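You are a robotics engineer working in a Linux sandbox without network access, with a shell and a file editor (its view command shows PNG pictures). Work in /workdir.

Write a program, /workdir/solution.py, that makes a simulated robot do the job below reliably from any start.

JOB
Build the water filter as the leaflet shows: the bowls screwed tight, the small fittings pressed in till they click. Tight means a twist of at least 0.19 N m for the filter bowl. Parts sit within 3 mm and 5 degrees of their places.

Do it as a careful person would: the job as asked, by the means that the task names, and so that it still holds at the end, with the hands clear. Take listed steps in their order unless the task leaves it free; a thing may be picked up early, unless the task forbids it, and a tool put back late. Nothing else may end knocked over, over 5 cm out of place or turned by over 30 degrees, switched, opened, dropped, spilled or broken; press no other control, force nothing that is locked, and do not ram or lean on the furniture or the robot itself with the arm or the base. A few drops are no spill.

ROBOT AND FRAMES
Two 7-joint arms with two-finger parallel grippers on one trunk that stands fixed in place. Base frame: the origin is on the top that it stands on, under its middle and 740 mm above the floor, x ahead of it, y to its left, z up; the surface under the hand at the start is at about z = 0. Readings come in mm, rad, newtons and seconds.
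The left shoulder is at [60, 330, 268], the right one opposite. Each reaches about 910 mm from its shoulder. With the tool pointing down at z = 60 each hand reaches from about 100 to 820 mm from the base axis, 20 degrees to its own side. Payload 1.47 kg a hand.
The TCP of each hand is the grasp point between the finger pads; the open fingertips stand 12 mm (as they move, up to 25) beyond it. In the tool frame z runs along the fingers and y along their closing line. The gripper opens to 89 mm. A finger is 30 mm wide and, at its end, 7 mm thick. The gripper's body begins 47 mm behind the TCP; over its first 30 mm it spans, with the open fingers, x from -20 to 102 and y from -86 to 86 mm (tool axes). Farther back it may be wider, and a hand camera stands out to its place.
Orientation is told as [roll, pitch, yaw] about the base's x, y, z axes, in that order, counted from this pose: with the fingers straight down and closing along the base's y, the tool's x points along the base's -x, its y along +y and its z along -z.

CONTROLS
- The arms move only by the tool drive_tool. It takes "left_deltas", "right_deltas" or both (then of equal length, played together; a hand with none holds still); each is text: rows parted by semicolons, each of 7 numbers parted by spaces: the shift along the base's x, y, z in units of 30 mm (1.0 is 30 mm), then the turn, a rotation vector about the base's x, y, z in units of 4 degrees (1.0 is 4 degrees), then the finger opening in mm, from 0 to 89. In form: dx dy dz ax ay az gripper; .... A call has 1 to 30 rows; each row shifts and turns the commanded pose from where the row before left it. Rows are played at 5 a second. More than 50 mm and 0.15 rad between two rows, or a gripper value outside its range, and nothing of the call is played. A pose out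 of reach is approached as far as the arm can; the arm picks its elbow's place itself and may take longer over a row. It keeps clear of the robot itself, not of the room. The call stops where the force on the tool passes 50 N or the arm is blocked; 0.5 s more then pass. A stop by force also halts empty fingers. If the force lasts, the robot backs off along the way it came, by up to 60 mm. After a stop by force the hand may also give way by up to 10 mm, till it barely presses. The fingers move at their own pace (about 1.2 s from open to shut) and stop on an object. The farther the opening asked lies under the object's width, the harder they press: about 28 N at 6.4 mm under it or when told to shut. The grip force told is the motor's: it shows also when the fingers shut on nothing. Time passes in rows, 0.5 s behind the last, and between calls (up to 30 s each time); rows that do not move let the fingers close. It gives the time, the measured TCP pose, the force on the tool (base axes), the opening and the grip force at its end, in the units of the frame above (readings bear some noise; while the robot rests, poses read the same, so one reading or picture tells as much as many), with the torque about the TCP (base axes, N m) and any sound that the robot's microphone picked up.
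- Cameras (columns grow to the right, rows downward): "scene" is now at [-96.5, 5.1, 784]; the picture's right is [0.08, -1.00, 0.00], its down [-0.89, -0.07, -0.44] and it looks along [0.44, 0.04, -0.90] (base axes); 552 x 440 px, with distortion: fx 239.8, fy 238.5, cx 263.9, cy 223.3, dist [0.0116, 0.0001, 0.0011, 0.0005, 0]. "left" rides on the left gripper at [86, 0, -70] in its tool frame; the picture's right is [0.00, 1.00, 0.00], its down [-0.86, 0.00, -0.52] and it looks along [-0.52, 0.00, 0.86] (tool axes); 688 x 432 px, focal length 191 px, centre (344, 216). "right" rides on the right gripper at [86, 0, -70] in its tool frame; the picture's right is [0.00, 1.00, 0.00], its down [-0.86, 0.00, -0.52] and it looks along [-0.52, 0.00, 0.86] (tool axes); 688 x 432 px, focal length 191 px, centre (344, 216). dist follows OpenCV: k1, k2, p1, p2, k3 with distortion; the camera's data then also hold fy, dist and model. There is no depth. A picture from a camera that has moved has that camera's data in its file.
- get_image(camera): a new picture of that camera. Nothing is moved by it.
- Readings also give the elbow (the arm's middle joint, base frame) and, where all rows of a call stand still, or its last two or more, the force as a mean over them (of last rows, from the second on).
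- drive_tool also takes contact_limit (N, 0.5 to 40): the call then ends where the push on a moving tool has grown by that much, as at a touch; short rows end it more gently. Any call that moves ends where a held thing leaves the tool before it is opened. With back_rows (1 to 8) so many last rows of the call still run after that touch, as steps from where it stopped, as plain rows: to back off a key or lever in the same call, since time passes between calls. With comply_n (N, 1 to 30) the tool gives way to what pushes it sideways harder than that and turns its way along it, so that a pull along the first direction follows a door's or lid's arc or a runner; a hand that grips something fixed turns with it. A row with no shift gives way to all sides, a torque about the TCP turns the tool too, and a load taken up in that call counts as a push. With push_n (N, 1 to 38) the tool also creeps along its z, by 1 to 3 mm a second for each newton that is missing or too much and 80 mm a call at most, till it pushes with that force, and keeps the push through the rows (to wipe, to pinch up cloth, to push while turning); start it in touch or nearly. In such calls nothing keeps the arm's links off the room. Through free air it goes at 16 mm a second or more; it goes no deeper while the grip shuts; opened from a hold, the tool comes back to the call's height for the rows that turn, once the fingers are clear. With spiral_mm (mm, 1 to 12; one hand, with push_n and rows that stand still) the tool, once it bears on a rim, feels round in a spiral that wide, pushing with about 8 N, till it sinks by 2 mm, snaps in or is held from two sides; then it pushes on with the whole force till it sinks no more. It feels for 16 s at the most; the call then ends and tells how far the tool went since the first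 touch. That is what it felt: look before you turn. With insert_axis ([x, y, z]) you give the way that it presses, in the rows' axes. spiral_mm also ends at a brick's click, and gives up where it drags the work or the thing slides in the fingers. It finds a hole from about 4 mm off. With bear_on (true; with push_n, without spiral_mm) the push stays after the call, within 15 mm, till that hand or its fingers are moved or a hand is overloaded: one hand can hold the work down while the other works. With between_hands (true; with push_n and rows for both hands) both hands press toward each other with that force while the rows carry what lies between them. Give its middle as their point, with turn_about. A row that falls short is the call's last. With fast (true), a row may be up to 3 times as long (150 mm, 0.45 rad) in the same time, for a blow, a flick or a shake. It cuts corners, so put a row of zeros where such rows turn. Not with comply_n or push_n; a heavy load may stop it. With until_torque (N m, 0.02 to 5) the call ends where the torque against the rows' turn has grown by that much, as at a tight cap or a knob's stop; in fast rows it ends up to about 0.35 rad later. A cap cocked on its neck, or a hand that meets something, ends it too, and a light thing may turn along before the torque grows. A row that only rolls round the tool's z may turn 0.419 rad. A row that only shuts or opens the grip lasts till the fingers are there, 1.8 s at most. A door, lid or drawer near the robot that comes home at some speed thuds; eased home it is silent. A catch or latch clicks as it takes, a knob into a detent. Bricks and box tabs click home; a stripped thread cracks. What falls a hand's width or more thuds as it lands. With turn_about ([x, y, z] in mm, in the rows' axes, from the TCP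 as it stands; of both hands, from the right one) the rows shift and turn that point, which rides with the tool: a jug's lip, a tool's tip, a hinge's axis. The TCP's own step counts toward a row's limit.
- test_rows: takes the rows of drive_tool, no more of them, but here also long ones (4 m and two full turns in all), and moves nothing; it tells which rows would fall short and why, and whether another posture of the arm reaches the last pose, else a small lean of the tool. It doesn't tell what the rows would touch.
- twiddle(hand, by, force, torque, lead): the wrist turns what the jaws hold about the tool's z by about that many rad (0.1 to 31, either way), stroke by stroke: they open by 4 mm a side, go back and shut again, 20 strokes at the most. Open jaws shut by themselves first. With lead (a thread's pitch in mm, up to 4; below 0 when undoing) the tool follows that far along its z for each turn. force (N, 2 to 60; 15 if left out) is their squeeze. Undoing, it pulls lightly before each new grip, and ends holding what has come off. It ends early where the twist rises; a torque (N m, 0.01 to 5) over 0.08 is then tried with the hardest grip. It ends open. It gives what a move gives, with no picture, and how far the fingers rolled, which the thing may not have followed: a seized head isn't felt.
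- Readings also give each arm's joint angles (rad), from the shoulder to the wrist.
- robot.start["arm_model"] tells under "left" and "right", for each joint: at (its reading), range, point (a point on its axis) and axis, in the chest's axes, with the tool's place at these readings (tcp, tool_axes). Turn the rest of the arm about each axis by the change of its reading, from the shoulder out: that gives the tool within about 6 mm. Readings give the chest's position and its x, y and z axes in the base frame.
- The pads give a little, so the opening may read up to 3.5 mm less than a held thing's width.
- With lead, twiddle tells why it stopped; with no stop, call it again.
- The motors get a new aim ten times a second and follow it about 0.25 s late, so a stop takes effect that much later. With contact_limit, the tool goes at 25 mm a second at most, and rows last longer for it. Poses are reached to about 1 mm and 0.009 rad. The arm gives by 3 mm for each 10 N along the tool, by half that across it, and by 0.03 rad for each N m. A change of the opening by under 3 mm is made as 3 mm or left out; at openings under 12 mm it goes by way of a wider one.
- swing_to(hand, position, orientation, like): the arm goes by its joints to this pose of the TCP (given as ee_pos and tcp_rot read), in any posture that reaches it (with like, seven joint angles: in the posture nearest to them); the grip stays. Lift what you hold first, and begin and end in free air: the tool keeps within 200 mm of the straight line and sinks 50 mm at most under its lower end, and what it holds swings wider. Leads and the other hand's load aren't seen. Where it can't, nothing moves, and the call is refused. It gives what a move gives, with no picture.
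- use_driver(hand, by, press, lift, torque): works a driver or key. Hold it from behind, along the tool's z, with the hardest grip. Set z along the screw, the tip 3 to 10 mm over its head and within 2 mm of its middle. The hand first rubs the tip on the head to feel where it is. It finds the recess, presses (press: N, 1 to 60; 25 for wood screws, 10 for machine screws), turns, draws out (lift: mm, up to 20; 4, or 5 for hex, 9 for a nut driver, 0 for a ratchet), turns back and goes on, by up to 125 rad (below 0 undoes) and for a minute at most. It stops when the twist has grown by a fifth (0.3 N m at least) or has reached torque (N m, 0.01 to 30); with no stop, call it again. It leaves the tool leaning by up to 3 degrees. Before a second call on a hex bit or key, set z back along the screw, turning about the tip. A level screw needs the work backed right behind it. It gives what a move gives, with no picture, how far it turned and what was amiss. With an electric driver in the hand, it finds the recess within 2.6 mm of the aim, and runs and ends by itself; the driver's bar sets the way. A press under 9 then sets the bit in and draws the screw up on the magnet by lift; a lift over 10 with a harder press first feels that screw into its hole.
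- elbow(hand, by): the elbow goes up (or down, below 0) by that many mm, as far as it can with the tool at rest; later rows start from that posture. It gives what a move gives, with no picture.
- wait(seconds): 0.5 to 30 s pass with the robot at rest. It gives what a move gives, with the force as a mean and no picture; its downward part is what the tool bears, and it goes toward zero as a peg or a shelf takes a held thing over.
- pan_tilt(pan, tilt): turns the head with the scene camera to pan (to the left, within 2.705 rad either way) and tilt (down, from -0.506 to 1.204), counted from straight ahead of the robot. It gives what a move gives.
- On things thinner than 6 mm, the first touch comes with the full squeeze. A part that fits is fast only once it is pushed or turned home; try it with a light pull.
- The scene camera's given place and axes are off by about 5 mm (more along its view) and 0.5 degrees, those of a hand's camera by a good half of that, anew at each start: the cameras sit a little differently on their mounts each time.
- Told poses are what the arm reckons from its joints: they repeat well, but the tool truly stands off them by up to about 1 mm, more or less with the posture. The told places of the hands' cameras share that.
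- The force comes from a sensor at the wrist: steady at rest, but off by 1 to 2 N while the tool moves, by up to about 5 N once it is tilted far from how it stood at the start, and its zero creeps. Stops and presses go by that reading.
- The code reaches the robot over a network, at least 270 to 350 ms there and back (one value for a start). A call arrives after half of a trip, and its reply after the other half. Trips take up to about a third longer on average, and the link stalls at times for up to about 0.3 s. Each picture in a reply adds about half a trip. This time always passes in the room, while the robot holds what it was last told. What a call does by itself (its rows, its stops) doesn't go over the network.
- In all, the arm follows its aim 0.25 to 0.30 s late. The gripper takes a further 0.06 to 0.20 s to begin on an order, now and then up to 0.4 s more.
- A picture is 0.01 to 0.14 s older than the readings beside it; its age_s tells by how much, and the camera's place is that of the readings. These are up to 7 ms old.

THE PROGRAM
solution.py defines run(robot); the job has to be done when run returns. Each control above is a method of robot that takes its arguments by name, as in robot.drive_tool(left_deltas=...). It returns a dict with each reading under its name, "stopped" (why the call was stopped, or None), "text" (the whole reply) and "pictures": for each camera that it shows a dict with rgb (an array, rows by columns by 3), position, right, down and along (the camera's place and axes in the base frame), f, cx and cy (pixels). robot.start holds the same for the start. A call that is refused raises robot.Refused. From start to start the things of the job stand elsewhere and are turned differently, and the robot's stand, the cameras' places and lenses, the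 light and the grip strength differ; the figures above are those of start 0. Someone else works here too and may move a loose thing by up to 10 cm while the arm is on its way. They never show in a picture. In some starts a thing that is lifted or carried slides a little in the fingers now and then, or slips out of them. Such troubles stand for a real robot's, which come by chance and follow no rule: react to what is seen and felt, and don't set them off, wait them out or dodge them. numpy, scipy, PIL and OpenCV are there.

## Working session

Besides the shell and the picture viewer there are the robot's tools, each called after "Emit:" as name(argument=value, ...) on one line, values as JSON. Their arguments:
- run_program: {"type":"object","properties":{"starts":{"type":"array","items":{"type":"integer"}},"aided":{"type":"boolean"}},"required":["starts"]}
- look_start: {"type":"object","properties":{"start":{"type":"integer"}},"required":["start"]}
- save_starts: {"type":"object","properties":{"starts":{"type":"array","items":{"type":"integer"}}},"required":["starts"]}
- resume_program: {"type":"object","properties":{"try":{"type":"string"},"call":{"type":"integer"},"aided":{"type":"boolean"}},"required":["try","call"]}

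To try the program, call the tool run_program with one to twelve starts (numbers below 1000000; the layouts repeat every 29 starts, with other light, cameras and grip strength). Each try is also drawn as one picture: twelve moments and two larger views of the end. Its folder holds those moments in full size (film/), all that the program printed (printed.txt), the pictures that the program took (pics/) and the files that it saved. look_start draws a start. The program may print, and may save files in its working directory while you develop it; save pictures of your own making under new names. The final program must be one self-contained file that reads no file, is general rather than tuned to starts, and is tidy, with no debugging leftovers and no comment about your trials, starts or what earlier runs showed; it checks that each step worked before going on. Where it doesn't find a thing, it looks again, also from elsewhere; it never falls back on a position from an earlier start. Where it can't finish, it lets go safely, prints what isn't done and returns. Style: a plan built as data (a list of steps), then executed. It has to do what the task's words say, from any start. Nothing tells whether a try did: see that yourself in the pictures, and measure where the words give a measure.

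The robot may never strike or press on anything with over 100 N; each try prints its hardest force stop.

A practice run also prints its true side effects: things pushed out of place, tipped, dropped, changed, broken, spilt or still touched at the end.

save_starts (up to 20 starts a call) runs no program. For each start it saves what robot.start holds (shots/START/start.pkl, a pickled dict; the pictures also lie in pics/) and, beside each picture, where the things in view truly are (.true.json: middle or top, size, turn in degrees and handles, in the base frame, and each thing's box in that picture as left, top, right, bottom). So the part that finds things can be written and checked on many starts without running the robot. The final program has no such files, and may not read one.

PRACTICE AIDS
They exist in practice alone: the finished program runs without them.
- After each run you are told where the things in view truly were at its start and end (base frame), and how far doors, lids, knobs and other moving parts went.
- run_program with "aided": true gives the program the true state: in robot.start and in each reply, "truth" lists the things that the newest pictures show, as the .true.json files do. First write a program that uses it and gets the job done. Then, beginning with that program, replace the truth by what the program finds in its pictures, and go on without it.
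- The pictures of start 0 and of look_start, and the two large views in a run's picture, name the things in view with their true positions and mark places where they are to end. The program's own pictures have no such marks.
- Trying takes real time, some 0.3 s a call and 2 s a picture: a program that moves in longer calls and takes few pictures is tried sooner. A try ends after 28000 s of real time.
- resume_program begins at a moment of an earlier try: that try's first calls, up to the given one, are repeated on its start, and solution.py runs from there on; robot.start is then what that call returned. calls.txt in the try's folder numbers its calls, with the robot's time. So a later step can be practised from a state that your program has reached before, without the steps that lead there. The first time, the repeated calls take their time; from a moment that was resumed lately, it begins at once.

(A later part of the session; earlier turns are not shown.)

```bash
cd /workdir; cat src/c_parts.py src/d_vision.py
```

```text
# ---------------------------------------------------------------------------------------------------- the things

UPRIGHT, UPSIDE_DOWN = np.eye(3), rot(np.pi * X)
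ON_SIDE, ON_OTHER_SIDE = rot(np.pi / 2 * X), rot(-np.pi / 2 * X)


def cartridge_shape(colour):
    return post(0, 72.2, 17.4, colour)


def spout_shape():
    course = [(0, 0, 38)] + [(26 * (np.cos(a) - 1), 0, 103 + 26 * np.sin(a)) for a in np.linspace(0, np.pi, 7)]
    return joined([rod(a, b, 4.7, CHROME) for a, b in pairwise(course)]
                  + [post(0.5, 14, 4.3, CHROME), post(14, 35, 9.7, CHROME), post(35, 38, 7.2, CHROME)])


BOWL_SHAPE = (post(80.3, 95, 27.9, BLUE) + post(95, 97.2, 25.8, BLUE) + post(0, 14, 28, BLUE, bore=25.8)
              + post(14, 80.3, 27, GLASS, bore=25.8))
STOPPER_SHAPE = post(13.9, 31, 9, RED) + post(31, 31.8, 7.9, RED) + post(1, 13.9, 4.35, RED)
ELBOW_SHAPE = joined([post(13.9, 37.4, 7.7, BLUE), post(37.4, 39.6, 5.3, BLUE), rod((0, 0, 30.2), (-23.8, 0, 30.2), 7.7, BLUE),
                      rod((-23.8, 0, 30.2), (-27.6, 0, 30.2), 6.6, WHITE), post(0.7, 13.9, 4.1, WHITE)])
KNOB_SHAPE = post(0, 18.3, 12.7, GREEN)

SEATS = {WHITE: (0, 88), BLACK: (0, 3), ORANGE: (0, -82)}
RED_SOCKET, BLUE_SOCKET, SPOUT_SOCKET, KNOB_SHAFT = (-22, 142), (22, 142), (22, -140), (-22, -140)
BASE_FEATURES = joined(
    [post(32, 32.3, 14.7, RED, at=RED_SOCKET), post(32, 32.3, 14.7, BLUE, at=BLUE_SOCKET),
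     post(32, 35, 10.5, at=KNOB_SHAFT), post(35, 50, 3, at=KNOB_SHAFT)]
    + [post(32, 48.4, 10.1, WHITE, at=place) for place in (RED_SOCKET, BLUE_SOCKET, SPOUT_SOCKET)]
    + [post(32, 44.1, 22.2, WHITE, at=place) + post(44.1, 44.5, 21.3, colour, at=place) + post(44, 60, 7.2, WHITE, at=place)
       for colour, place in SEATS.items()])
BASE_SHAPE = BASE_FEATURES + slab(47.9, 164.9, (0, 31.7), 17, STEEL)
BASE_BULK = BASE_FEATURES + block((-48, 48), (-165, 165), (0, 32))
BASE_MARKS = BASE_FEATURES[np.isin(BASE_FEATURES.colours, (RED, BLUE, BLACK, ORANGE))]

HOLDERS = ((-60, 286), (60, 275.5), (95, -85))
HOLDER_POSTS = joined(post(8, 24, 10, BEIGE, at=place) for place in HOLDERS)
BOARD_SHAPE = slab(129.8, 329.5, (0, 8), 16, BEIGE) + HOLDER_POSTS
BOARD_BULK = block((-130, 130), (-330, 330), (-8, 8))
LEAFLET_SHAPE = block((0, 1), (-210, 210), (0, 297), WHITE).at(pose(4 * Z, rot(30 * DEG * Y)))
LEAFLET_BULK = LEAFLET_SHAPE + block((130, 195), (-210, 210), (0, 260))
WALL = block((400, 500), (-900, 900), (0, 900))
TABLE = block((-300, 900), (-900, 900), (-100, 0), GREY)


# Groups (colour, points, weight) of points that show a colour, or do not; the search goes by the anchor.
Pattern = namedtuple("Pattern", "groups anchor")
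LEAFLET_PATTERN = Pattern([(WHITE, np.array([(x, y, 5) for x in (7, 13, 19) for y in range(-200, 201, 25)]), 1.0),
                           (WHITE, np.linspace((-7, -200, 3), (-7, 200, 3), 21), -1.0),
                           (WHITE, np.array([(8, -219, 5), (8, 219, 5)]), -0.15)], np.array([7, 0, 5]))


def pattern_of(shape):
    groups, colours = [], [colour for colour in dict.fromkeys(shape.colours) if colour not in (GLASS, UNKNOWN)]
    for colour in colours:
        own = shape[shape.colours == colour]
        spacing = np.sqrt((own.halves[:, 0] * own.halves[:, 1:].sum(1)).sum() / 5)
        outer = own.grown(8).skin(1.5 * spacing)
        groups += [(colour, own.grown(-2).skin(spacing), 1 / len(colours)),
                   (colour, outer[own.distance(outer) > 6], -0.7 / len(colours))]
    return Pattern(groups, shape.frames[0, :3, 3])


def yawed(turn, count, span=2 * np.pi):
    """A turn swung about the vertical to evenly spaced headings."""
    return rot((np.arange(count) - count // 2)[:, None] * span / count * Z) @ turn


# Where the pads may press: a line through the part, the way the jaws close, the width there, how far the part
# reaches beside the line, how much of the line the pads must cover, how unwelcome the hold is, and the side from
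# which the part would hide its own foot from the camera.
Hold = namedtuple("Hold", "start end closing width depth needed toll blind", defaults=[0.0, np.zeros(3)])


@dataclass(eq=False)
class Kind:
    """A sort of part: its shape, the ways in which it can rest on a flat top, and where it can be held."""
    shape: Solids
    rests: np.ndarray
    holds: list
    fits_holder: bool = False
    reversible: bool = False
    sure: float = 0.75

    def __post_init__(self):
        self.skin, self.pattern = self.shape.skin(3.0), pattern_of(self.shape)
        self.centre = np.average(self.shape.frames[:, :3, 3], 0, self.shape.halves.prod(1))
        self.body, self.middle = clustered(self.shape.skin(9.0)), (self.skin.max(0) + self.skin.min(0)) / 2
        self.round = np.abs(self.shape.frames[:, :2, 3]).max() < 1

    def lowest(self, turn):
        """How far the lowest point lies above the origin when the part is turned so."""
        frames, halves = self.shape.frames, self.shape.halves
        upright = np.abs(frames[:, :3, 2] @ turn[2])
        return (frames[:, :3, 3] @ turn[2] - halves[:, 2] * upright - halves[:, 0] * np.sqrt(np.maximum(1 - upright ** 2, 0))).min()

    def apart(self, a, b):
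        """How far the part's points lie from each other in two poses, at the most."""
        return np.linalg.norm(apply(a, self.skin) - apply(b, self.skin), axis=1).max()

    def resting(self, turn, spot):
        """The pose in which the part, turned so, rests with its middle over a spot."""
        return pose(spot - (*(turn[:2] @ self.middle), self.lowest(turn)), turn)

    def alike(self, frame):
        """The poses in which the part fills the same space."""
        if not self.round:
            return frame[None]
        turn = axes_along(frame[:3, 2], cross(Z, frame[:3, 2]) if abs(frame[2, 2]) < 0.9 else X)
        ends = [np.eye(4)] + [turned(np.eye(4), np.pi * Y, self.middle)] * self.reversible
        return np.concatenate([pose(frame[:3, 3], turn) @ end @ pose(turn=yawed(UPRIGHT, 24)) for end in ends])


ROLLED, FLAT = yawed(ON_SIDE, 24), np.concatenate([yawed(ON_SIDE, 24), yawed(ON_OTHER_SIDE, 24)])
CARTRIDGES = {colour: Kind(cartridge_shape(colour), np.concatenate([[UPRIGHT], ROLLED[:12]]),
                           [Hold(2 * Z, 70 * Z, X, 35.0, 17.4, 19), Hold((16, 0, 36), (-16, 0, 36), Z, 72.5, 17.4, 19, 1.0)],
                           reversible=True) for colour in SEATS}
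BOWL = Kind(BOWL_SHAPE, np.concatenate([[UPRIGHT, UPSIDE_DOWN], yawed(ON_SIDE, 36)]), [Hold(2 * Z, 95 * Z, X, 56.0, 24, 22)])
STOPPER = Kind(STOPPER_SHAPE, np.concatenate([[UPSIDE_DOWN], ROLLED]), [Hold(14 * Z, 31.5 * Z, X, 18.5, 9.3, 9), Hold(1 * Z, 13 * Z, X, 9.0, 9.3, 7, 0.8),
                                                                      Hold((4, 0, 16.4), (-4, 0, 16.4), Z, 31.0, 9.3, 7, 0.8)], fits_holder=True)
ELBOW = Kind(ELBOW_SHAPE, FLAT, [Hold((-10, 0, 24), (-10, 0, 36.5), X, 35.5, 7.8, 8), Hold((-3, 0, 22), (-3, 0, 37), Y, 15.5, 12, 12),
                                 Hold((-4, 0, 20), (4, 0, 20), Z, 39.0, 7.8, 7, 0.4), Hold((0, 0, 14), (0, 0, 21), X, 15.5, 7.8, 4, 0.6),
                                 Hold((-23, 0, 30.2), (-10, 0, 30.2), Z, 15.5, 7.8, 8, 0.6)], fits_holder=True)
KNOB = Kind(KNOB_SHAPE, np.concatenate([[UPRIGHT, UPSIDE_DOWN], ROLLED[::2]]), [Hold(1 * Z, 18 * Z, X, 25.5, 12.8, 9)])
SPOUT = Kind(spout_shape(), np.concatenate([yawed(ON_SIDE, 48), yawed(ON_OTHER_SIDE, 48)]),
             [Hold((-5, 0, 93), (-5, 0, 121), Y, 9.5, 15, 22, blind=-X), Hold(42 * Z, 95 * Z, X, 9.5, 6.5, 7, 0.3)], fits_holder=True, sure=0.5)
# ---------------------------------------------------------------------------------------------------- pictures

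# How plain colours look against the table: mean and spread of log brightness, red over green and green over blue.
SHADES = [
    (GREY, (-0.05, -0.002, -0.002), (0.22, 0.014, 0.019)), (BEIGE, (-0.03, 0.065, 0.125), (0.26, 0.018, 0.032)),
    (STEEL, (0.12, -0.018, -0.026), (0.20, 0.013, 0.017)), (WHITE, (0.38, 0.006, 0.005), (0.17, 0.016, 0.021)),
    (WHITE, (-0.15, 0.020, 0.030), (0.30, 0.014, 0.020)), (BLACK, (-1.15, 0.015, -0.008), (0.36, 0.026, 0.036)),
    (BLUE, (-0.40, -0.20, -0.23), (0.33, 0.080, 0.060)), (BLUE, (-0.65, -0.07, -0.12), (0.25, 0.045, 0.050)),
    (RED, (-0.55, 0.46, 0.04), (0.32, 0.100, 0.060)), (GREEN, (-0.55, -0.27, 0.22), (0.34, 0.090, 0.065)),
    (ORANGE, (-0.30, 0.26, 0.38), (0.35, 0.045, 0.085))]
Fit = namedtuple("Fit", "pose match seen")
Edges = namedtuple("Edges", "points normals pixels found")


def likeness(rgb):
    """How likely pixels, scaled so that the table is 1, show each plain colour; the colour is the first axis."""
    r, g, b = np.moveaxis(rgb + np.float32(0.06), -1, 0)
    features = np.log((r + g + b) / 3.18), (r - g) / (r + g), (g - b) / (g + b)
    odds = np.zeros((CHROME, *r.shape), np.float32)
    for colour, means, spreads in SHADES:
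        off = 1 + sum(((feature - mean) / spread) ** 2 for feature, mean, spread in zip(features, means, spreads)) / 7
        odds[colour] += 1 / (off * off) ** 2 / off / float(np.prod(spreads))
    return odds / odds.sum(0)


def firmness(shifts, turns, axes=np.eye(3)):
    """How firmly a guessed pose is held, from its likely errors along and about the axes."""
    both = np.kron(np.eye(2), axes)
    return both @ np.diag(1 / np.r_[np.broadcast_to(shifts, 3), np.broadcast_to(turns, 3)] ** 2) @ both.T


class View:
    """A hand camera's picture, with the robot's own parts that may show in it."""

    def __init__(self, picture, frame, robot):
        self.picture = picture
        self.rgb, self.f, self.centre = picture["rgb"], picture["f"], np.array([picture["cx"], picture["cy"]]) - 0.5
        self.frame, self.robot = frame, robot
        self.size = np.array(self.rgb.shape[1::-1])
        sample = cv2.blur(self.rgb[:self.size[1] * 2 // 3], (5, 5))[::4, ::4].reshape(-1, 3).astype(np.float32) + 1
        sample = sample[sample.mean(1) > 0.6 * np.median(sample)]
        tint = np.abs(np.log(sample[:, 0] / sample[:, 2]) - 0.1) + np.abs(np.log(sample[:, 0] / sample[:, 1]) - 0.04)
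        self.table = np.median(sample[tint <= max(np.quantile(tint, 0.25), 0.2)], 0)
        self._maps = None

    eye = property(lambda self: self.frame[:3, 3])

    def project(self, points):
        local = (points - self.eye) @ self.frame[:3, :3]
        return self.centre + self.f * local[..., :2] / np.maximum(local[..., 2:], 1), local[..., 2]

    def rays(self, pixels):
        return (pixels - self.centre) / self.f @ self.frame[:3, :2].T + self.frame[:3, 2]

    def shows(self, points, margin=3):
        pixels, depth = self.project(points)
        return (depth > 15) & (pixels > margin).all(-1) & (pixels < self.size - 1 - margin).all(-1)

    def sample(self, pixels):
        x, y = np.moveaxis(pixels.astype(np.float32), -1, 0)
        return cv2.remap(self.rgb, x, y, cv2.INTER_LINEAR, borderMode=cv2.BORDER_REPLICATE) / self.table

    def map_of(self, colour):
        """The likeness of every pixel to a colour; chrome shows as a crowd of edges."""
        if self._maps is None:
            smooth = cv2.GaussianBlur(self.rgb / self.table, (0, 0), 0.8)
            shade = np.log(smooth + np.float32(0.1))
            busy = sum(np.abs(cv2.Sobel(shade, -1, *order)) for order in ((1, 0), (0, 1))).mean(2)
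            busy = np.clip(cv2.GaussianBlur(busy, (0, 0), 2) * 1.6 - 0.25, 0, 1)
            self._maps = (255 * np.concatenate([likeness(smooth), busy[None]])).astype(np.uint8)
        return self._maps[colour] / np.float32(255)

    def cover(self, solids, margin=2):
        """Which pixels the solids cover."""
        mask = np.zeros(self.size[::-1], np.uint8)
        for k in range(len(solids)):
            pixels, depth = self.project(solids[k:k + 1].skin(max(solids.halves[k].max() / 4, solids.halves[k].min() / 2)))
            if (depth > 5).sum() > 2:
                cv2.fillConvexPoly(mask, cv2.convexHull(np.clip(pixels[depth > 5], -9000, 9000).round().astype(np.int32)), 1)
        return cv2.dilate(mask, np.ones((2 * margin + 1,) * 2, np.uint8)) > 0

    def edges(self, own, scene, reach):
        """Follows the visible outline of the solids and finds the picture's edge within reach pixels of each point."""
        distance = max(np.linalg.norm(own.frames[:, :3, 3] - self.eye, axis=1).min(), 60)
        points, ways = own.outline(self.eye, 2.5 * distance / self.f)
        inside = self.shows(points, 4)
        if inside.sum() < 5:
            return None
        points, ways = points[inside], ways[inside]
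        pixels, depth = self.project(points)
        normals = unit(self.project(points + 0.1 * ways)[0] - pixels)[:, ::-1] * (-1, 1)
        all_ = own + scene[scene.colours != GLASS] + self.robot
        hits, numbers = all_.cast(self.eye, self.rays(np.concatenate([pixels - 1.2 * normals, pixels + 1.2 * normals, pixels])))
        numbers = numbers.reshape(3, -1)[:2]
        colours = np.where(numbers < 0, UNKNOWN, all_.colours[numbers])
        is_own = (numbers >= 0) & (numbers < len(own)) & (colours != UNKNOWN)
        keep = (hits[-len(depth):] > depth - 1.5) & (colours[0] != colours[1]) & is_own.any(0)
        if keep.sum() < 5:
            return None
        points, pixels, normals, colours = points[keep], pixels[keep], normals[keep], colours[:, keep]
        offsets, found = self._search(pixels, normals, colours, reach)
        return Edges(points, normals, pixels + offsets[:, None] * normals, found)

    def _search(self, pixels, normals, colours, reach):
        """Where along each normal the first colour gives way to the second, and whether it does."""
        steps, lines = np.arange(-reach - 2.5, reach + 3), np.arange(len(pixels))
        rgb = self.sample(pixels[:, None] + steps[:, None] * normals[:, None])
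        like = np.concatenate([likeness(rgb), np.zeros((2, *rgb.shape[:2]), np.float32)])
        lead = like[colours[0], lines] - like[colours[1], lines]
        count = 2 * reach + 1
        contrast = sum(weight * lead[:, k:k + count] for k, weight in enumerate((0.25, 0.4, 0.35, -0.35, -0.4, -0.25)))
        shade = np.log(rgb + 0.1)
        change = sum(weight * shade[:, k + 1:k + 1 + count] for k, weight in enumerate((0.5, 0.5, -0.5, -0.5)))
        steepness = np.linalg.norm(change, axis=2)
        shiny = (colours == CHROME).any(0)[:, None]
        sharpness = steepness / (steepness + 0.3)
        response = np.where(shiny, 1.2 * sharpness, 0.5 * np.clip(contrast / 0.2, 0, 1) * sharpness + np.minimum(contrast, 1))
        best = (response - 0.2 * (np.arange(-reach, reach + 1) / reach) ** 2).argmax(1)
        slopes = (rgb[:, :-1] - rgb[:, 1:])[lines[:, None], best[:, None] + np.arange(5)]
        slopes = np.maximum(np.einsum("nkc,nc->nk", slopes, unit(change[lines, best])), 0)
        slopes = np.maximum(slopes - 0.2 * slopes.max(1, keepdims=True), 0) + 1e-6
        return best - reach + slopes @ np.arange(-2, 3) / slopes.sum(1), response[lines, best] > 0.35

    def misfit(self, edges, points):
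        """How many pixels the found edges lie from the points, and how that changes as the points move."""
        pixels, depth = self.project(points)
        slant = ((pixels - self.centre) * edges.normals).sum(1) / self.f
        rates = np.column_stack([edges.normals, -slant]) @ self.frame[:3, :3].T * (self.f / np.maximum(depth, 1))[:, None]
        return ((edges.pixels - pixels) * edges.normals).sum(1), rates


def fit(shape, guess, views, scene, firm, reaches=(8, 4, 2), pivot=None):
    """Moves a shape from a guessed pose till its outline lies on the edges in the views."""
    shape = shape[shape.colours != GLASS]
    pivot = shape.frames[:, :3, 3].mean(0) if pivot is None else pivot
    place, traced = guess, []
    for reach in reaches:
        traced = [(view, view.edges(shape.at(place), scene, reach)) for view in views]
        traced = [(view, edges, apply(inverse(place), edges.points)) for view, edges in traced if edges]
        for scale in (0.6 * reach, 0.35 * reach, 0.25 * reach):
            middle = apply(place, [pivot])[0]
            away = np.r_[middle - apply(guess, [pivot])[0], rotvec(place[:3, :3] @ guess[:3, :3].T)]
            gram, pull = firm.copy(), -firm @ away
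            for view, edges, local in traced:
                points = apply(place, local)
                errors, rates = view.misfit(edges, points)
                rates = np.hstack([rates, cross(points - middle, rates)])
                weights = edges.found / (1 + (errors / scale) ** 2) * min(1, 30 / len(errors)) / max(scale, 0.7) ** 2
                gram, pull = gram + rates.T * weights @ rates, pull + rates.T @ (weights * errors)
            step = np.linalg.solve(gram, pull)
            place = shifted(turned(place, step[3:], middle), step[:3])
    hits = [edges.found & (np.abs(view.misfit(edges, apply(place, local))[0]) < 1.2) for view, edges, local in traced]
    seen = sum(map(len, hits))
    return Fit(place, sum(map(np.sum, hits)) / (seen + 3), seen)


def mount_from(views):
    """The camera's true place on the tool, from views of the open fingers given in the tool frame."""
    tips = fit(OPEN_TIPS, np.eye(4), views, Solids(), firmness(3.0, 0.003), (9, 5, 2, 2), CAMERA_MOUNT[:3, 3])
    return inverse(tips.pose) @ CAMERA_MOUNT if tips.match > 0.5 else CAMERA_MOUNT


def best_views(views, point, count=4):
    """The nearest views in which the robot does not hide the point."""
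    views = [view for view in views if view.shows(point, 8) and view.robot.cast(view.eye, (point - view.eye)[None])[0][0] > 1]
    return sorted(views, key=lambda view: np.linalg.norm(view.eye - point))[:count]


class Evidence:
    """How much each cell of the space over the table looks like a colour, over several views."""

    CORNER, CELL, COUNT = np.array([-60.0, -720.0, 0.0]), np.array([3.0, 3.0, 4.0]), np.array([260, 480, 48])

    def __init__(self, views):
        self.views, self.open = views, []
        for view in views:
            grid = np.stack(np.meshgrid(*map(np.arange, view.size)), -1)
            self.open.append((view.rays(grid)[..., 2] < -0.2) & ~view.cover(view.robot, 3))

    def explain(self, solids):
        """Leaves aside the pixels of things that are known."""
        self.open = [mask & ~view.cover(solids) for view, mask in zip(self.views, self.open)]

    def grid(self, colour, levels):
        """The evidence (x, y, level), from 0 to 255."""
        out = np.zeros(self.COUNT, np.uint8)
        pairs = [np.dstack([view.map_of(colour) * mask * 255, mask * 255]).astype(np.uint8) for view, mask in zip(self.views, self.open)]
        for level in levels:
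            total = np.zeros((*self.COUNT[:2], 2), np.uint16)
            for view, pair in zip(self.views, pairs):
                lens = np.array([[view.f, 0, view.centre[0]], [0, view.f, view.centre[1]], [0, 0, 1]]) @ view.frame[:3, :3].T
                plane = np.column_stack([self.CELL * Y, self.CELL * X, self.CORNER + level * self.CELL * Z - view.eye])
                total += cv2.warpPerspective(pair, lens @ plane, self.COUNT[1::-1].tolist(), flags=cv2.INTER_LINEAR | cv2.WARP_INVERSE_MAP)
            out[..., level] = total[..., 0] * np.float32(255) / (total[..., 1] + np.float32(90))
        return out

    def guesses(self, pattern, turns, lifts, floors, extra=(), count=5):
        """The poses in which a pattern agrees best with the evidence.

        It is tried in each turn, its origin that lift over the floors (x, y) that are not NaN, and in the extra poses.
        """
        points = np.vstack([group[1] for group in pattern.groups])
        tops = [(points @ turn[2]).max() + lift + np.nanmax(floors) for turn, lift in zip(turns, lifts)]
        top = max(tops + [apply(one, points)[:, 2].max() for one in extra])
        levels = range(min(int(top / self.CELL[2]) + 2, self.COUNT[2]))
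        grids = {colour: self.grid(colour, levels) for colour in {group[0] for group in pattern.groups}}
        found, main = [], grids[pattern.groups[0][0]]
        peak = main.max(2) * np.isfinite(floors)
        x, y = np.nonzero((peak >= min(0.3 * 255, 0.6 * peak.max())) & np.isfinite(floors))
        for turn, lift in zip(turns, lifts):
            rise = floors[x, y] + lift + turn[2] @ pattern.anchor
            cells = np.column_stack([x, y, np.clip(np.round(rise / self.CELL[2]), 0, self.COUNT[2] - 1)]).astype(int)
            level = main[tuple(cells.T)]
            likely = np.argsort(level)[-15000:]
            likely = likely[level[likely] >= 0.3 * level.max()]
            for height in np.unique(rise[likely]):
                some = cells[likely[rise[likely] == height]]
                values = self._scores(pattern, grids, some, turn)
                for k in np.argsort(-values)[:60:5]:
                    place = np.r_[self.CORNER[:2] + some[k, :2] * self.CELL[:2], height]
                    found.append((values[k], place - turn @ pattern.anchor, turn))
        picked, ends = [], np.array([pattern.anchor, points.mean(0), np.zeros(3)])
        apart = min(0.22 * np.ptp(points, axis=0).max(), 30)
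        for value, place, turn in sorted(found, key=lambda entry: -entry[0]):
            if len(picked) == count or value < 0.03:
                break
            if all(np.linalg.norm(place + ends @ turn.T - apply(other, ends), axis=1).max() > apart for other in picked):
                picked.append(pose(place, turn))
        cells = [np.round((apply(one, [pattern.anchor]) - self.CORNER) / self.CELL).astype(int) for one in extra]
        values = np.array([self._scores(pattern, grids, cell, one[:3, :3])[0] for cell, one in zip(cells, extra)])
        return [extra[k] for k in np.argsort(-values)[:3] if values[k] > 0.03] + picked

    def _scores(self, pattern, grids, cells, turn):
        total, strides = 0, np.array([self.COUNT[1] * self.COUNT[2], self.COUNT[2], 1])
        for colour, points, weight in pattern.groups:
            steps = np.round((points - pattern.anchor) @ turn.T / self.CELL).astype(int)
            steps[:, 2] = np.clip(steps[:, 2], -cells[:, 2].min(), self.COUNT[2] - 1 - cells[:, 2].max())
            total = total + weight * grids[colour].take((cells @ strides)[:, None] + steps @ strides, mode="clip").mean(1)
        return total / 255
```

```bash
cd /workdir; cat src/f_bench.py src/g_plan.py
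```

```text
# ---------------------------------------------------------------------------------------------------- what is known

ON_THE_TABLE = firmness((30, 30, 0.05), (0.0005, 0.0005, 0.2))
HOLDER_FLOOR, HOLDER_PIVOT = 9.5, 7 * Z


@dataclass(eq=False)
class Part:
    """A part: its pose if that is known, its pose in the base's frame once it is mounted, and what has been done to it."""
    name: str
    kind: Kind
    pose: np.ndarray = None
    seat: np.ndarray = None
    clicked: bool = False
    screwed: float = 0.0
    missed: bool = False

    def stands_at(self, seat):
        off = (apply(self.pose, [self.kind.middle]) - apply(seat, [self.kind.middle]))[0]
        upright = abs(self.pose[2, 2]) if self.kind.reversible else self.pose[2, 2]
        return np.hypot(*off[:2]) < 4 and -11 < off[2] < 4 and upright > 0.99


class Bench:
    """Where the board, the base, the leaflet and the parts are, as last seen."""

    def __init__(self, parts):
        self.parts = parts
        self.board = self.base = self.leaflet = None

    def loose(self):
        return [part for part in self.parts if part.seat is None]

    def put_base(self, base):
        self.base = base
        for part in self.parts:
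            if part.seat is not None:
                part.pose = base @ part.seat

    def solids(self, without=None):
        """All that is known, as it looks, but for the thing at the given pose."""
        fixed = [(TABLE, np.eye(4)), (BOARD_SHAPE, self.board), (BASE_SHAPE, self.base), (LEAFLET_SHAPE, self.leaflet)]
        things = fixed + [(part.kind.shape, part.pose) for part in self.parts]
        return joined(shape.at(place) for shape, place in things if place is not None and place is not without)

    def obstacles(self, without=None, margin=1.0, flat=True):
        """All that must not be touched, loose things enlarged by a margin; flat takes in the table and the board."""
        things = [(HOLDER_POSTS.grown(margin), self.board), (WALL, self.board), (BASE_BULK, self.base),
                  (LEAFLET_BULK.grown(1 + 9 * margin), self.leaflet)] + [(TABLE, np.eye(4)), (BOARD_BULK, self.board)] * flat
        things += [(part.kind.shape.grown(margin * (3 if part.seat is None else 1)), part.pose) for part in self.parts if part is not without]
        return joined(shape.at(place) for shape, place in things if place is not None)

    def floor(self, places):
        """The height of the flat top under places."""
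        height = np.zeros(places.shape[:-1])
        for frame, half, top in ((self.board, (130, 330), 8), (self.base, (48, 165), 40)):
            if frame is not None:
                height[(np.abs((places[..., :2] - frame[:2, 3]) @ frame[:2, :2]) < half).all(-1)] = top
        return height

    def floors(self):
        """The flat tops under the cells of the evidence, and NaN away from the work."""
        cells = np.stack(np.meshgrid(*map(np.arange, Evidence.COUNT[:2]), indexing="ij"), -1)
        places = Evidence.CORNER[:2] + cells * Evidence.CELL[:2]
        if self.board is None:
            return self.floor(places)
        near = (np.abs((places - self.board[:2, 3]) @ self.board[:2, :2]) < (360, 560)).all(-1)
        return np.where(near, self.floor(places), np.nan)

    def holders(self, kind):
        """The poses in which a part of this kind would stand in the board's holders."""
        turns = [UPRIGHT] if kind.round else yawed(UPRIGHT, 24)
        flat = shifted(self.board, -self.board[2, 3] * Z)
        return [flat @ pose((*place, HOLDER_FLOOR), turn) for place in HOLDERS for turn in turns if kind.fits_holder]

    def in_holder(self, frame):
        return frame[2, 2] > 0.95 and HOLDER_POSTS.at(self.board).distance(frame[:3, 3] + HOLDER_PIVOT) < -3

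    def rested(self, kind, frame):
        """The pose near this one in which the part would be at rest, or None where it must lean on something else."""
        if self.in_holder(frame):
            offsets = HOLDER_POSTS.at(self.board).frames[:, :3, 3] - apply(frame, [HOLDER_PIVOT])
            return shifted(frame, (*min(offsets[:, :2], key=np.linalg.norm), HOLDER_FLOOR - frame[2, 3]))
        centre, tilt = apply(frame, [kind.centre])[0], np.zeros(3)
        skin = apply(frame, kind.skin) - centre
        skin = skin[skin[:, 2] < skin[:, 2].min() + 22]
        for step in np.array([2.7, 0.9, 0.3, 0.1]) * DEG:
            tilts = tilt + step * np.array(list(product(range(-2, 3), range(-2, 3), [0])))
            points = skin @ np.swapaxes(rot(tilts), 1, 2)
            heights = (self.floor(points[..., :2] + centre[:2]) - points[..., 2]).max(1)
            best = (heights + 1.5 * np.linalg.norm(tilts, axis=1)).argmin()
            tilt, drop = tilts[best], centre[2] - heights[best]
        return shifted(turned(frame, tilt, centre), -drop * Z) if abs(drop) < 5 and np.abs(tilt).max() < 7.9 * DEG else None

    def find_fixtures(self, evidence):
        """Finds the base, the board and the leaflet; those that are not seen stay as they were known."""
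        views, mounted = evidence.views, joined(part.kind.shape.at(part.seat) for part in self.parts if part.seat is not None)
        marks = BASE_MARKS[mounted.distance(BASE_MARKS.frames[:, :3, 3]) > 5] + mounted[mounted.colours < CHROME]
        guesses = evidence.guesses(pattern_of(marks), yawed(UPRIGHT, 144), np.full(144, 8), 0 * self.floors(), count=2)
        self.put_base(self._best(BASE_SHAPE, self.base, guesses, views, 0.5))
        if self.base is None:
            return
        beige = cv2.morphologyEx((evidence.grid(BEIGE, [2])[..., 2] > 110).astype(np.uint8), cv2.MORPH_OPEN, np.ones((5, 5)))
        patches = [Evidence.CORNER[:2] + line[:, 0, ::-1] * Evidence.CELL[:2] for line in cv2.findContours(beige, cv2.RETR_EXTERNAL, 2)[0]]
        patches = [patch for patch in patches if np.linalg.norm(patch - self.base[:2, 3], axis=1).min() < 180]
        if patches:
            middle, _, angle = cv2.minAreaRect(np.concatenate(patches).astype(np.float32))
            turn = min(yawed(rot(angle * DEG * Z), 4), key=lambda turn: angle_between(turn[:, 0], self.base[:3, 0]))
            self.board = self._best(BOARD_SHAPE, self.board, [pose((*middle, 0), turn)], views, 0.4)
        evidence.explain(BASE_FEATURES.at(self.base) + mounted[mounted.colours != GLASS].at(self.base))
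        guesses = evidence.guesses(LEAFLET_PATTERN, yawed(UPRIGHT, 61, 1.2), np.zeros(61), self.floors(), count=3)
        self.leaflet = self._best(LEAFLET_SHAPE, self.leaflet, guesses, views, 0.3)
        if self.leaflet is not None:
            evidence.explain(LEAFLET_SHAPE.at(self.leaflet))

    def _best(self, shape, known, guesses, views, needed):
        fits = [fit(shape, guess, views, self.solids(known), ON_THE_TABLE, (10, 5, 3, 2), np.zeros(3))
                for guess in [known] * (known is not None) + guesses]
        best = max(fits, key=lambda one: one.match, default=None)
        return best.pose if best and best.match > needed else known

    def find_parts(self, evidence):
        """Finds the loose parts: first those that are still where they were, then the others, then any that has come off."""
        for part in self.loose():
            if part.pose is not None:
                self._accept(part, self.refit(part, part.pose, evidence.views), evidence, part.kind.sure - 0.1)
        for part in self.loose():
            if part.pose is None:
                self._accept(part, self._search(part, evidence), evidence, 0.45)
        covered = [tuple(part.seat[:2, 3]) for part in self.parts if part.kind is BOWL and part.seat is not None]
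        for part in self.parts:
            if part.seat is not None and tuple(part.seat[:2, 3]) not in covered and self.refit(part, part.pose, evidence.views).match < 0.3:
                if (found := self._search(part, evidence)) and found.match > part.kind.sure:
                    part.seat, part.clicked = None, False
                    self._accept(part, found, evidence, 0.0)

    def _search(self, part, evidence):
        kind, fits = part.kind, []
        lifts = [-kind.lowest(turn) for turn in kind.rests]
        for guess in evidence.guesses(kind.pattern, kind.rests, lifts, self.floors(), self.holders(kind), 14):
            if len(fits) < 6 or max(one.match for one in fits) < kind.sure:
                fits.append(self.refit(part, guess, evidence.views))
        return max(fits, key=lambda one: one.match, default=None)

    def _accept(self, part, found, evidence, needed):
        shape = part.kind.shape
        part.pose = self.settle(part, found, evidence.views) if found and found.match > needed else None
        if part.pose is not None:
            evidence.explain(shape[shape.colours != GLASS].at(part.pose))

    def refit(self, part, guess, views, firm=firmness((15, 15, 5), (0.15, 0.15, 0.4)), reaches=(6, 4, 2), pivot=None):
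        """Fits a part near the guess."""
        if len(views) > 1:
            views = best_views(views, apply(guess, [part.kind.middle])[0])
        return fit(part.kind.shape, guess, views, self.solids(part.pose), firm, reaches, part.kind.middle if pivot is None else pivot)

    def settle(self, part, found, views):
        """The pose of a fit, put at rest where the views agree with that."""
        rest = self.rested(part.kind, found.pose)
        if rest is None:
            return found.pose
        if self.in_holder(rest):
            again = self.refit(part, rest, views, firmness((1, 1, 0.05), (0.1, 0.1, 0.2)), (6, 4, 2), HOLDER_PIVOT)
        else:
            again = self.refit(part, rest, views, firmness((5, 5, 0.05), (0.002, 0.002, 0.2)), (4, 2))
        return again.pose if again.match > found.match - 0.25 else found.pose
# ---------------------------------------------------------------------------------------------------- planning a move

MOST_LEAN = 66 * DEG
Grasps = namedtuple("Grasps", "frames widths costs groups")
# A place where a part can rest: its like poses there, what each (hand, grasp, pose) costs, and what going there costs.
Station = namedtuple("Station", "poses costs toll")
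Move = namedtuple("Move", "hand start goal grasp width posture hover across")


@cache
def grasps_of(kind):
    """Tool poses in the part's frame that hold it; those of one group differ only by a shift."""
    found = []
    leans = np.array([0, 15, 30, 38, 45, 52, 60, 75, 90, 105, 120, 135, 150, 165]) * DEG
    leans = np.r_[leans, np.pi] if kind.round else np.r_[leans, np.pi, -leans[1:]]
    for group, (hold, lean, flip) in enumerate(product(kind.holds, leans, (1, -1))):
        line, tip = np.linspace(hold.start, hold.end, 24), fingertip(hold.width)
        length, axis = np.linalg.norm(line[-1] - line[0]), unit(line[-1] - line[0])
        beside = cross(hold.closing, axis)
        way = np.sin(lean) * beside - np.cos(lean) * axis
        turn = np.column_stack([cross(flip * hold.closing, way), flip * hold.closing, way])
        # A grasp is placed by how far the pads' foremost corners reach across the line and along it.
        ahead, onward = beside * np.sign(np.sin(lean) + 1e-6), axis * np.sign(way @ axis - 1e-6)
        corners = np.array([(-15, 0, tip), (15, 0, tip)]) @ turn.T
        acrosses = np.r_[hold.depth - 1.6, hold.depth - 4, 15] if abs(np.sin(lean)) < 0.1 else hold.depth - np.array([1.6, 3.2, 5, 7, 9.3, 12, -3, -7])
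        alongs = np.arange(-length / 2, length / 2 + 22, max(2.5, length / 10))
        reaches = np.array(list(product(acrosses, alongs))) - ((corners @ ahead).max(), (corners @ onward).max())
        frames = pose(line.mean(0) + reaches @ (ahead, onward), turn)
        x, _, z = np.moveaxis(apply(inverse(frames), line), 2, 0)
        inset = np.minimum(np.minimum(15 - np.abs(x), tip - z), z - tip + 31)
        deepest = inset.max(1)
        covered = (inset > np.minimum(deepest - 1, 0.5)[:, None]).mean(1) * length
        lever = np.linalg.norm(frames[:, :3, 3] + (tip - 14) * way - kind.middle, axis=1)
        costs = 0.9 * (1 - np.minimum(covered / min(length, 28), 1)) + 0.03 * (15 - deepest) + 3 * np.exp(-deepest / 2.5) + lever / 150
        good = np.flatnonzero((covered >= hold.needed) & (deepest > -2))
        hand = (PALM + finger_links(hold.width)).grown(3) + pads(hold.width + 3)
        good, kept = good[hand.clearance(inverse(frames[good]), kind.body, 1.0) > 0], []
        for k in good[np.argsort(costs[good])]:
            if not (reaches[kept] < reaches[k] + 0.1).all(1).any():
                kept.append(k)
        found += [(frames[k], hold.width, costs[k] + hold.toll + 2 * (turn[:, 0] @ hold.blind > 0), group) for k in kept]
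    return Grasps(*map(np.array, zip(*found)))


def pushes_of(kind, place, way, height):
    """Tool poses in the part's frame from which the shut fingertips, at that height, can push it along a level way."""
    behind, tips, frames = apply(place, [kind.centre]) - np.arange(10, 90, 2.5)[:, None] * way, pads(0).skin(10.0), []
    leans = [np.zeros(3)] + [lean * side for lean in (20 * DEG, 40 * DEG, 60 * DEG) for side in yawed(UPRIGHT, 8) @ way]
    for lean, heading in product(leans, yawed(UPRIGHT, 4) @ way):
        turn = rot(lean) @ axes_along(-Z, heading)
        tools = inverse(place) @ pose((behind - fingertip(0) * turn[:, 2]) * (1, 1, 0) + (height - (tips @ turn[2]).min()) * Z, turn)
        frames += list(tools[kind.shape.clearance(tools, hand_body(0, 0), 4.0) > 3.5][:1])
    return Grasps(np.array(frames), np.zeros(len(frames)), np.zeros(len(frames)), np.arange(len(frames)))


def sweep(start, end, centre, spin, behind):
    """Tool poses from start to end at the start's height, while lean and heading change evenly; spin adds full turns.

    The point that far behind the TCP goes on an arc round the centre.
    """
    leans = [least_turn(-Z, frame[:3, 2]) for frame in (start, end)]
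    first, last = (rot(-lean) @ frame[:3, :3] for lean, frame in zip(leans, (start, end)))
    heading, share = rotvec(last @ first.T)[2] + 2 * np.pi * spin, np.linspace(0, 1, 241)[:, None]
    turns = rot(leans[0] + share * (leans[1] - leans[0])) @ rot(share * heading * Z) @ first
    near, far = (np.log(complex(*(frame[:2, 3] - behind * frame[:2, 2] - centre[:2]))) for frame in (start, end))
    arc = np.exp(near + share * (far - near))
    places = np.hstack([centre[:2] + np.hstack([arc.real, arc.imag]) + behind * turns[:, :2, 2], start[2, 3] + 0 * share])
    pace = np.maximum(np.linalg.norm(np.diff(places, axis=0), axis=1) / 25, (abs(heading) + np.linalg.norm(leans[1] - leans[0])) / 240 / 0.115)
    marks = np.linspace(0, pace.sum(), int(pace.sum()) + 2)[1:]
    return pose(places, turns)[np.minimum(np.searchsorted(np.cumsum(pace), marks) + 1, 240)]


def at_height(frame, height):
    return shifted(frame, (height - frame[2, 3]) * Z)


def clear_above(tool, obstacles, robot):
    """Two poses that lead from the tool's to where the open hand can swing: straight up, and then ahead of the robot."""
    shifts = np.array(sorted(product(range(0, 120, 20), [0], range(60, 270, 15)), key=lambda shift: 2 * shift[0] + shift[2]))
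    above, ahead = (shifted(np.tile(tool, (len(shifts), 1, 1)), shifts * axes) for axes in (Z, X + Z))
    best = np.minimum(hand_clearance(above, obstacles), hand_clearance(ahead, obstacles + robot)).clip(max=26).argmax()
    return above[best], ahead[best]


def stand_off(tool, shape, width):
    """The hand round a part, drawn back along its fingers as far as it must be to go straight up past that part."""
    for back in (0, 15, 25, 35, 45):
        place = shifted(tool, -back * tool[:3, 2])
        if shape.clearance(line_of_poses(place, shifted(place, 100 * Z), 5), hand_body(width + 10, width + 10), 1.0).min() > 0:
            break
    return place


class Planner:
    """Finds the grasps, postures and ways by which the hands can take one part elsewhere."""

    def __init__(self, body, bench, part, margin=1.0):
        self.body, self.bench, self.part, self.play = body, bench, part, 4 + 3 * margin
        self.grasps, self.things, self.guards = grasps_of(part.kind), bench.obstacles(part, margin), body.guards.grown(4 * margin - 4)
        self.parked = [other.arm.solids(PARKED) for other in body.hands[::-1]]
        self.obstacles = [self.things + body.frame + parked.grown(5) for parked in self.parked]
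        self.start = self.station(part.kind.alike(part.pose), 0.0)

    def station(self, poses, toll):
        """Rates the grasps at like poses by their lean, their nearness to other things, the arm's reach and past trouble."""
        tools = poses[None] @ self.grasps.frames[:, None]
        leans, wrists = np.arccos(np.clip(-tools[..., 2, 2], -1, 1)), tools[..., :3, 3] - 270 * tools[..., :3, 2]
        costs = np.array([hand.arm.awkwardness(wrists) for hand in self.body.hands])
        gaps, wanted = np.zeros(leans.shape), (leans < MOST_LEAN) & np.isfinite(costs).any(0)
        for width in np.unique(self.grasps.widths):
            some = wanted & (self.grasps.widths == width)[:, None]
            gaps[some] = (self.things + self.guards).clearance(tools[some], hand_body(width, width + self.play), 8.0)
        free = gaps > 0.9
        costs[:, ~free] = np.inf
        tools, wrists = tools[free], wrists[free]
        for own, hand, obstacles, parked in zip(costs, self.body.hands, self.obstacles, self.parked):
            room = obstacles.distance(wrists + 30 * tools[:, :3, 2], 130.0) - 50
            own[free] += np.where((room > 8) & (hand_clearance(tools, parked) > 13), np.exp(-np.maximum(room, 0) / 25), np.inf)
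            for failed in hand.failures:
                own[free] += 0.8 * np.exp(-(((tools - failed)[:, :3, 2:] / (0.4, 70)) ** 2).sum((1, 2)))
        return Station(poses, costs + 0.3 * leans + 0.2 * leans ** 2 + 1.2 * np.exp(-np.maximum(gaps, 0) / 2.5) + self.grasps.costs[:, None] / 2, toll)

    def spots(self):
        """Places on a flat top with room round them, the best first."""
        kind, places = self.part.kind, np.array(list(product(np.arange(140, 470, 15.0), np.arange(-500, 501, 15.0))))
        radius = np.linalg.norm(kind.skin - kind.middle, axis=1).max() + 12
        floors = self.bench.floor(places[:, None] + radius * yawed(UPRIGHT, 12)[:, :2, 0])
        spots = np.column_stack([places, floors[:, 0]])[(np.ptp(floors, axis=1) == 0) & (floors[:, 0] < 20)]
        gaps = (self.bench.obstacles(self.part, flat=False) + self.body.frame).distance(spots + 20 * Z, radius + 65)
        worth = gaps - 0.05 * np.linalg.norm(spots - self.part.pose[:3, 3], axis=1) - 0.2 * np.abs(spots[:, 0] - 340) - 0.05 * np.abs(spots[:, 1])
        worth[gaps < radius + 8] = -np.inf
        while np.isfinite(worth).any():
            best = spots[worth.argmax()]
            yield best
            worth[np.linalg.norm(spots - best, axis=1) < 130] = -np.inf

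    def stands(self):
        """Stations in which the part stands upright, on a flat top or in a free holder."""
        kind = self.part.kind
        if not kind.fits_holder:
            return [self.station(kind.alike(kind.resting(UPRIGHT, spot))[:24], 1.0) for spot in islice(self.spots(), 4)]
        others = joined(part.kind.shape.at(part.pose) for part in self.bench.parts if part is not self.part and part.pose is not None)
        return [self.station(kind.alike(one), 1.4) for one in self.bench.holders(kind) if others.distance(one[:3, 3] + 20 * Z) > 25]

    def beds(self, slant=0.0):
        """Stations in which the part lies on a flat top, or is let fall flat from a slant."""
        kind = self.part.kind
        turns = (ROLLED if kind.round else FLAT)[::2] @ rot(slant * X)
        return [self.station(kind.resting(turn, spot)[None], 1.4 + 2 * slant) for spot in islice(self.spots(), 3) for turn in turns]

    def towards(self, seat):
        """The first move on the best way to the seat, or None; further stations are tried while the way is poor."""
        stations = [self.start, self.station(self.part.kind.alike(seat)[:24], 1.0)]
        for more, most in ((list, 3.3), (self.stands, 6.0), (self.beds, np.inf)):
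            stations += more()
            if move := self._first_move(stations, [1], most):
                return move
        return None

    def aside(self):
        """A move that sets the part down at least a hand's width away, or None."""
        far = [one for one in self.stands() + self.beds() + self.beds(30 * DEG) if np.linalg.norm((one.poses[0] - self.part.pose)[:3, 3]) > 110]
        return self._first_move([self.start] + far, range(1, len(far) + 1), np.inf) if far else None

    def nudge(self):
        """A move in which the shut fingers push the part to where it has more room, or None."""
        kind, place = self.part.kind, self.part.pose
        walls, centre = self.bench.obstacles(self.part, 0.0, flat=False) + self.guards, apply(place, [kind.centre])[0]
        floor, steps = self.bench.floor(centre[None])[0], np.linspace(0, 60, 5)[:, None]
        for way in sorted(yawed(UPRIGHT, 16) @ X, key=lambda way: -walls.distance(centre + 60 * way, 150.0) - 15 * way[0]):
            places = shifted(np.tile(place, (len(steps), 1, 1)), steps * way)
            gaps = walls.clearance(shifted(places, 3 * Z), kind.body, 1.0)
            if gaps.min() < min(gaps[0], 1.0) - 0.5 or self.bench.floor(centre + 1.4 * steps * way).max() > floor:
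                continue
            self.grasps = pushes_of(kind, place, way, self.bench.floor(centre - 0.7 * steps * way).max() + 3.5)
            stations = [self.station(one[None], 1.0) for one in places]
            stations[0].costs[...] = np.max([station.costs for station in stations], 0)
            if move := self._first_move([stations[0], stations[-1]], [1], np.inf):
                return move
        return None

    def _first_move(self, stations, ends, most):
        """Works out the cheapest chain of moves from the first station to one of the ends, learning from those that fail."""
        moves = {}
        for _ in range(60):
            least = np.array([station.costs.min(2).ravel() for station in stations], np.float32)
            steps = np.array([(row + least).min(1) for row in least]) + [station.toll for station in stations]
            totals, before = dijkstra(steps, indices=0, return_predecessors=True)
            end = min(ends, key=totals.__getitem__)
            if totals[end] >= most:
                return None
            while (leg := (before[end], end)) in moves and leg[0]:
                end = leg[0]
            if leg in moves:
                self.total = totals[ends[0]]
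                return moves[leg]
            if move := self._try(stations[leg[0]], stations[leg[1]]):
                moves[leg] = move
        return None

    def _try(self, source, target):
        """Works out the cheapest move between two stations; where that fails, it is made dearer."""
        totals = source.costs.min(2) + target.costs.min(2) + 0.2 * np.array([[hand is not self.body.active] for hand in self.body.hands])
        side, number = np.unravel_index(totals.argmin(), totals.shape)
        hand, grasp, group = self.body.hands[side], self.grasps.frames[number], self.grasps.groups == self.grasps.groups[number]
        alike = np.einsum("aij,bij->ab", source.poses[:, :3, :3], target.poses[:, :3, :3])
        totals = source.costs[side, number, :, None] + target.costs[side, number] - 0.05 * alike
        ends = list(zip((source, target), np.unravel_index(totals.argmin(), totals.shape)))
        for station, k in ends:
            joints = hand.arm.postures([station.poses[k] @ grasp])[0]
            if not len(joints) or hand.arm.clearance(joints, self.obstacles[side]).max() < 8:
                station.costs[side, group, k] = np.inf
                return None
        move = self._worked_out(side, *(station.poses[k] for station, k in ends), grasp, self.grasps.widths[number])
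        for station, k in ends * (move is None):
            station.costs[side, group, k] += 0.3
        return move

    def _worked_out(self, side, start, goal, grasp, width):
        """The move with its heights and the arm's first posture, or None where there is no free way."""
        hand, obstacles, kind = self.body.hands[side], self.obstacles[side], self.part.kind
        arm, pick, place = hand.arm, start @ grasp, goal @ grasp
        before, after = (stand_off(at @ grasp, kind.shape.at(at), width) for at in (start, goal))
        (above, hover), leave = (clear_above(tool, self.things + kind.shape.at(at), self.body.frame + self.parked[side])
                                 for tool, at in ((before, start), (after, goal)))
        legs = np.concatenate([through([hover, above, before, pick], step=12), through([place, after, *leave], step=12)])
        if (self.things + self.guards).clearance(legs, hand_body(width, width + self.play), 1.0).min() < 0.8:
            self.why = "vertical"
            return None
        starts = arm.postures([hover])[0]
        heading = rotvec(sweep(pick, place, arm.foot, 0, 0)[0, :3, :3] @ pick[:3, :3].T)[2]
        self.why = "carry"
        for spin, behind in product((0, -np.sign(heading)), (0, 270)):
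            level = sweep(pick, place, arm.foot, spin, behind)
            for lift in max(place[2, 3] - pick[2, 3] + 15, 0) + np.arange(30, 200, 15):
                across = shifted(np.concatenate([[pick], level]), lift * Z)
                if (obstacles.clearance(across @ inverse(grasp), kind.body, 17.0).min() > 16
                        and obstacles.clearance(across, hand_body(width, width), 11.0).min() > 10
                        and self.guards.clearance(across, hand_body(width, width), 1.0).min() > 0):
                    break
            else:
                continue
            path = np.concatenate([through([hover, above, before, pick, across[0]], step=30), across[1:],
                                   through([across[-1], place, after, *leave], step=30)])
            self.why = "limits"
            if hand_clearance(path, self.parked[side]).min() < 13:
                continue
            passed, fine = arm.follow(starts, path)
            self.why = "follow"
            if fine.any():
                passed = passed[fine]
                self.why = "armgap"
                gaps = arm.clearance(passed.reshape(-1, 7), obstacles).reshape(len(passed), -1).min(1)
                effort = arm.strain(passed).max(1) + 2 * np.exp(-gaps / 15) + 0.03 * np.abs(starts[fine] - hand.joints).sum(1)
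                best = np.where(gaps > 8, effort, np.inf).argmin()
                if gaps[best] > 8:
                    self.why = "ok"
                    return Move(hand, start, goal, grasp, width, starts[fine][best], hover, across)
        return None
```

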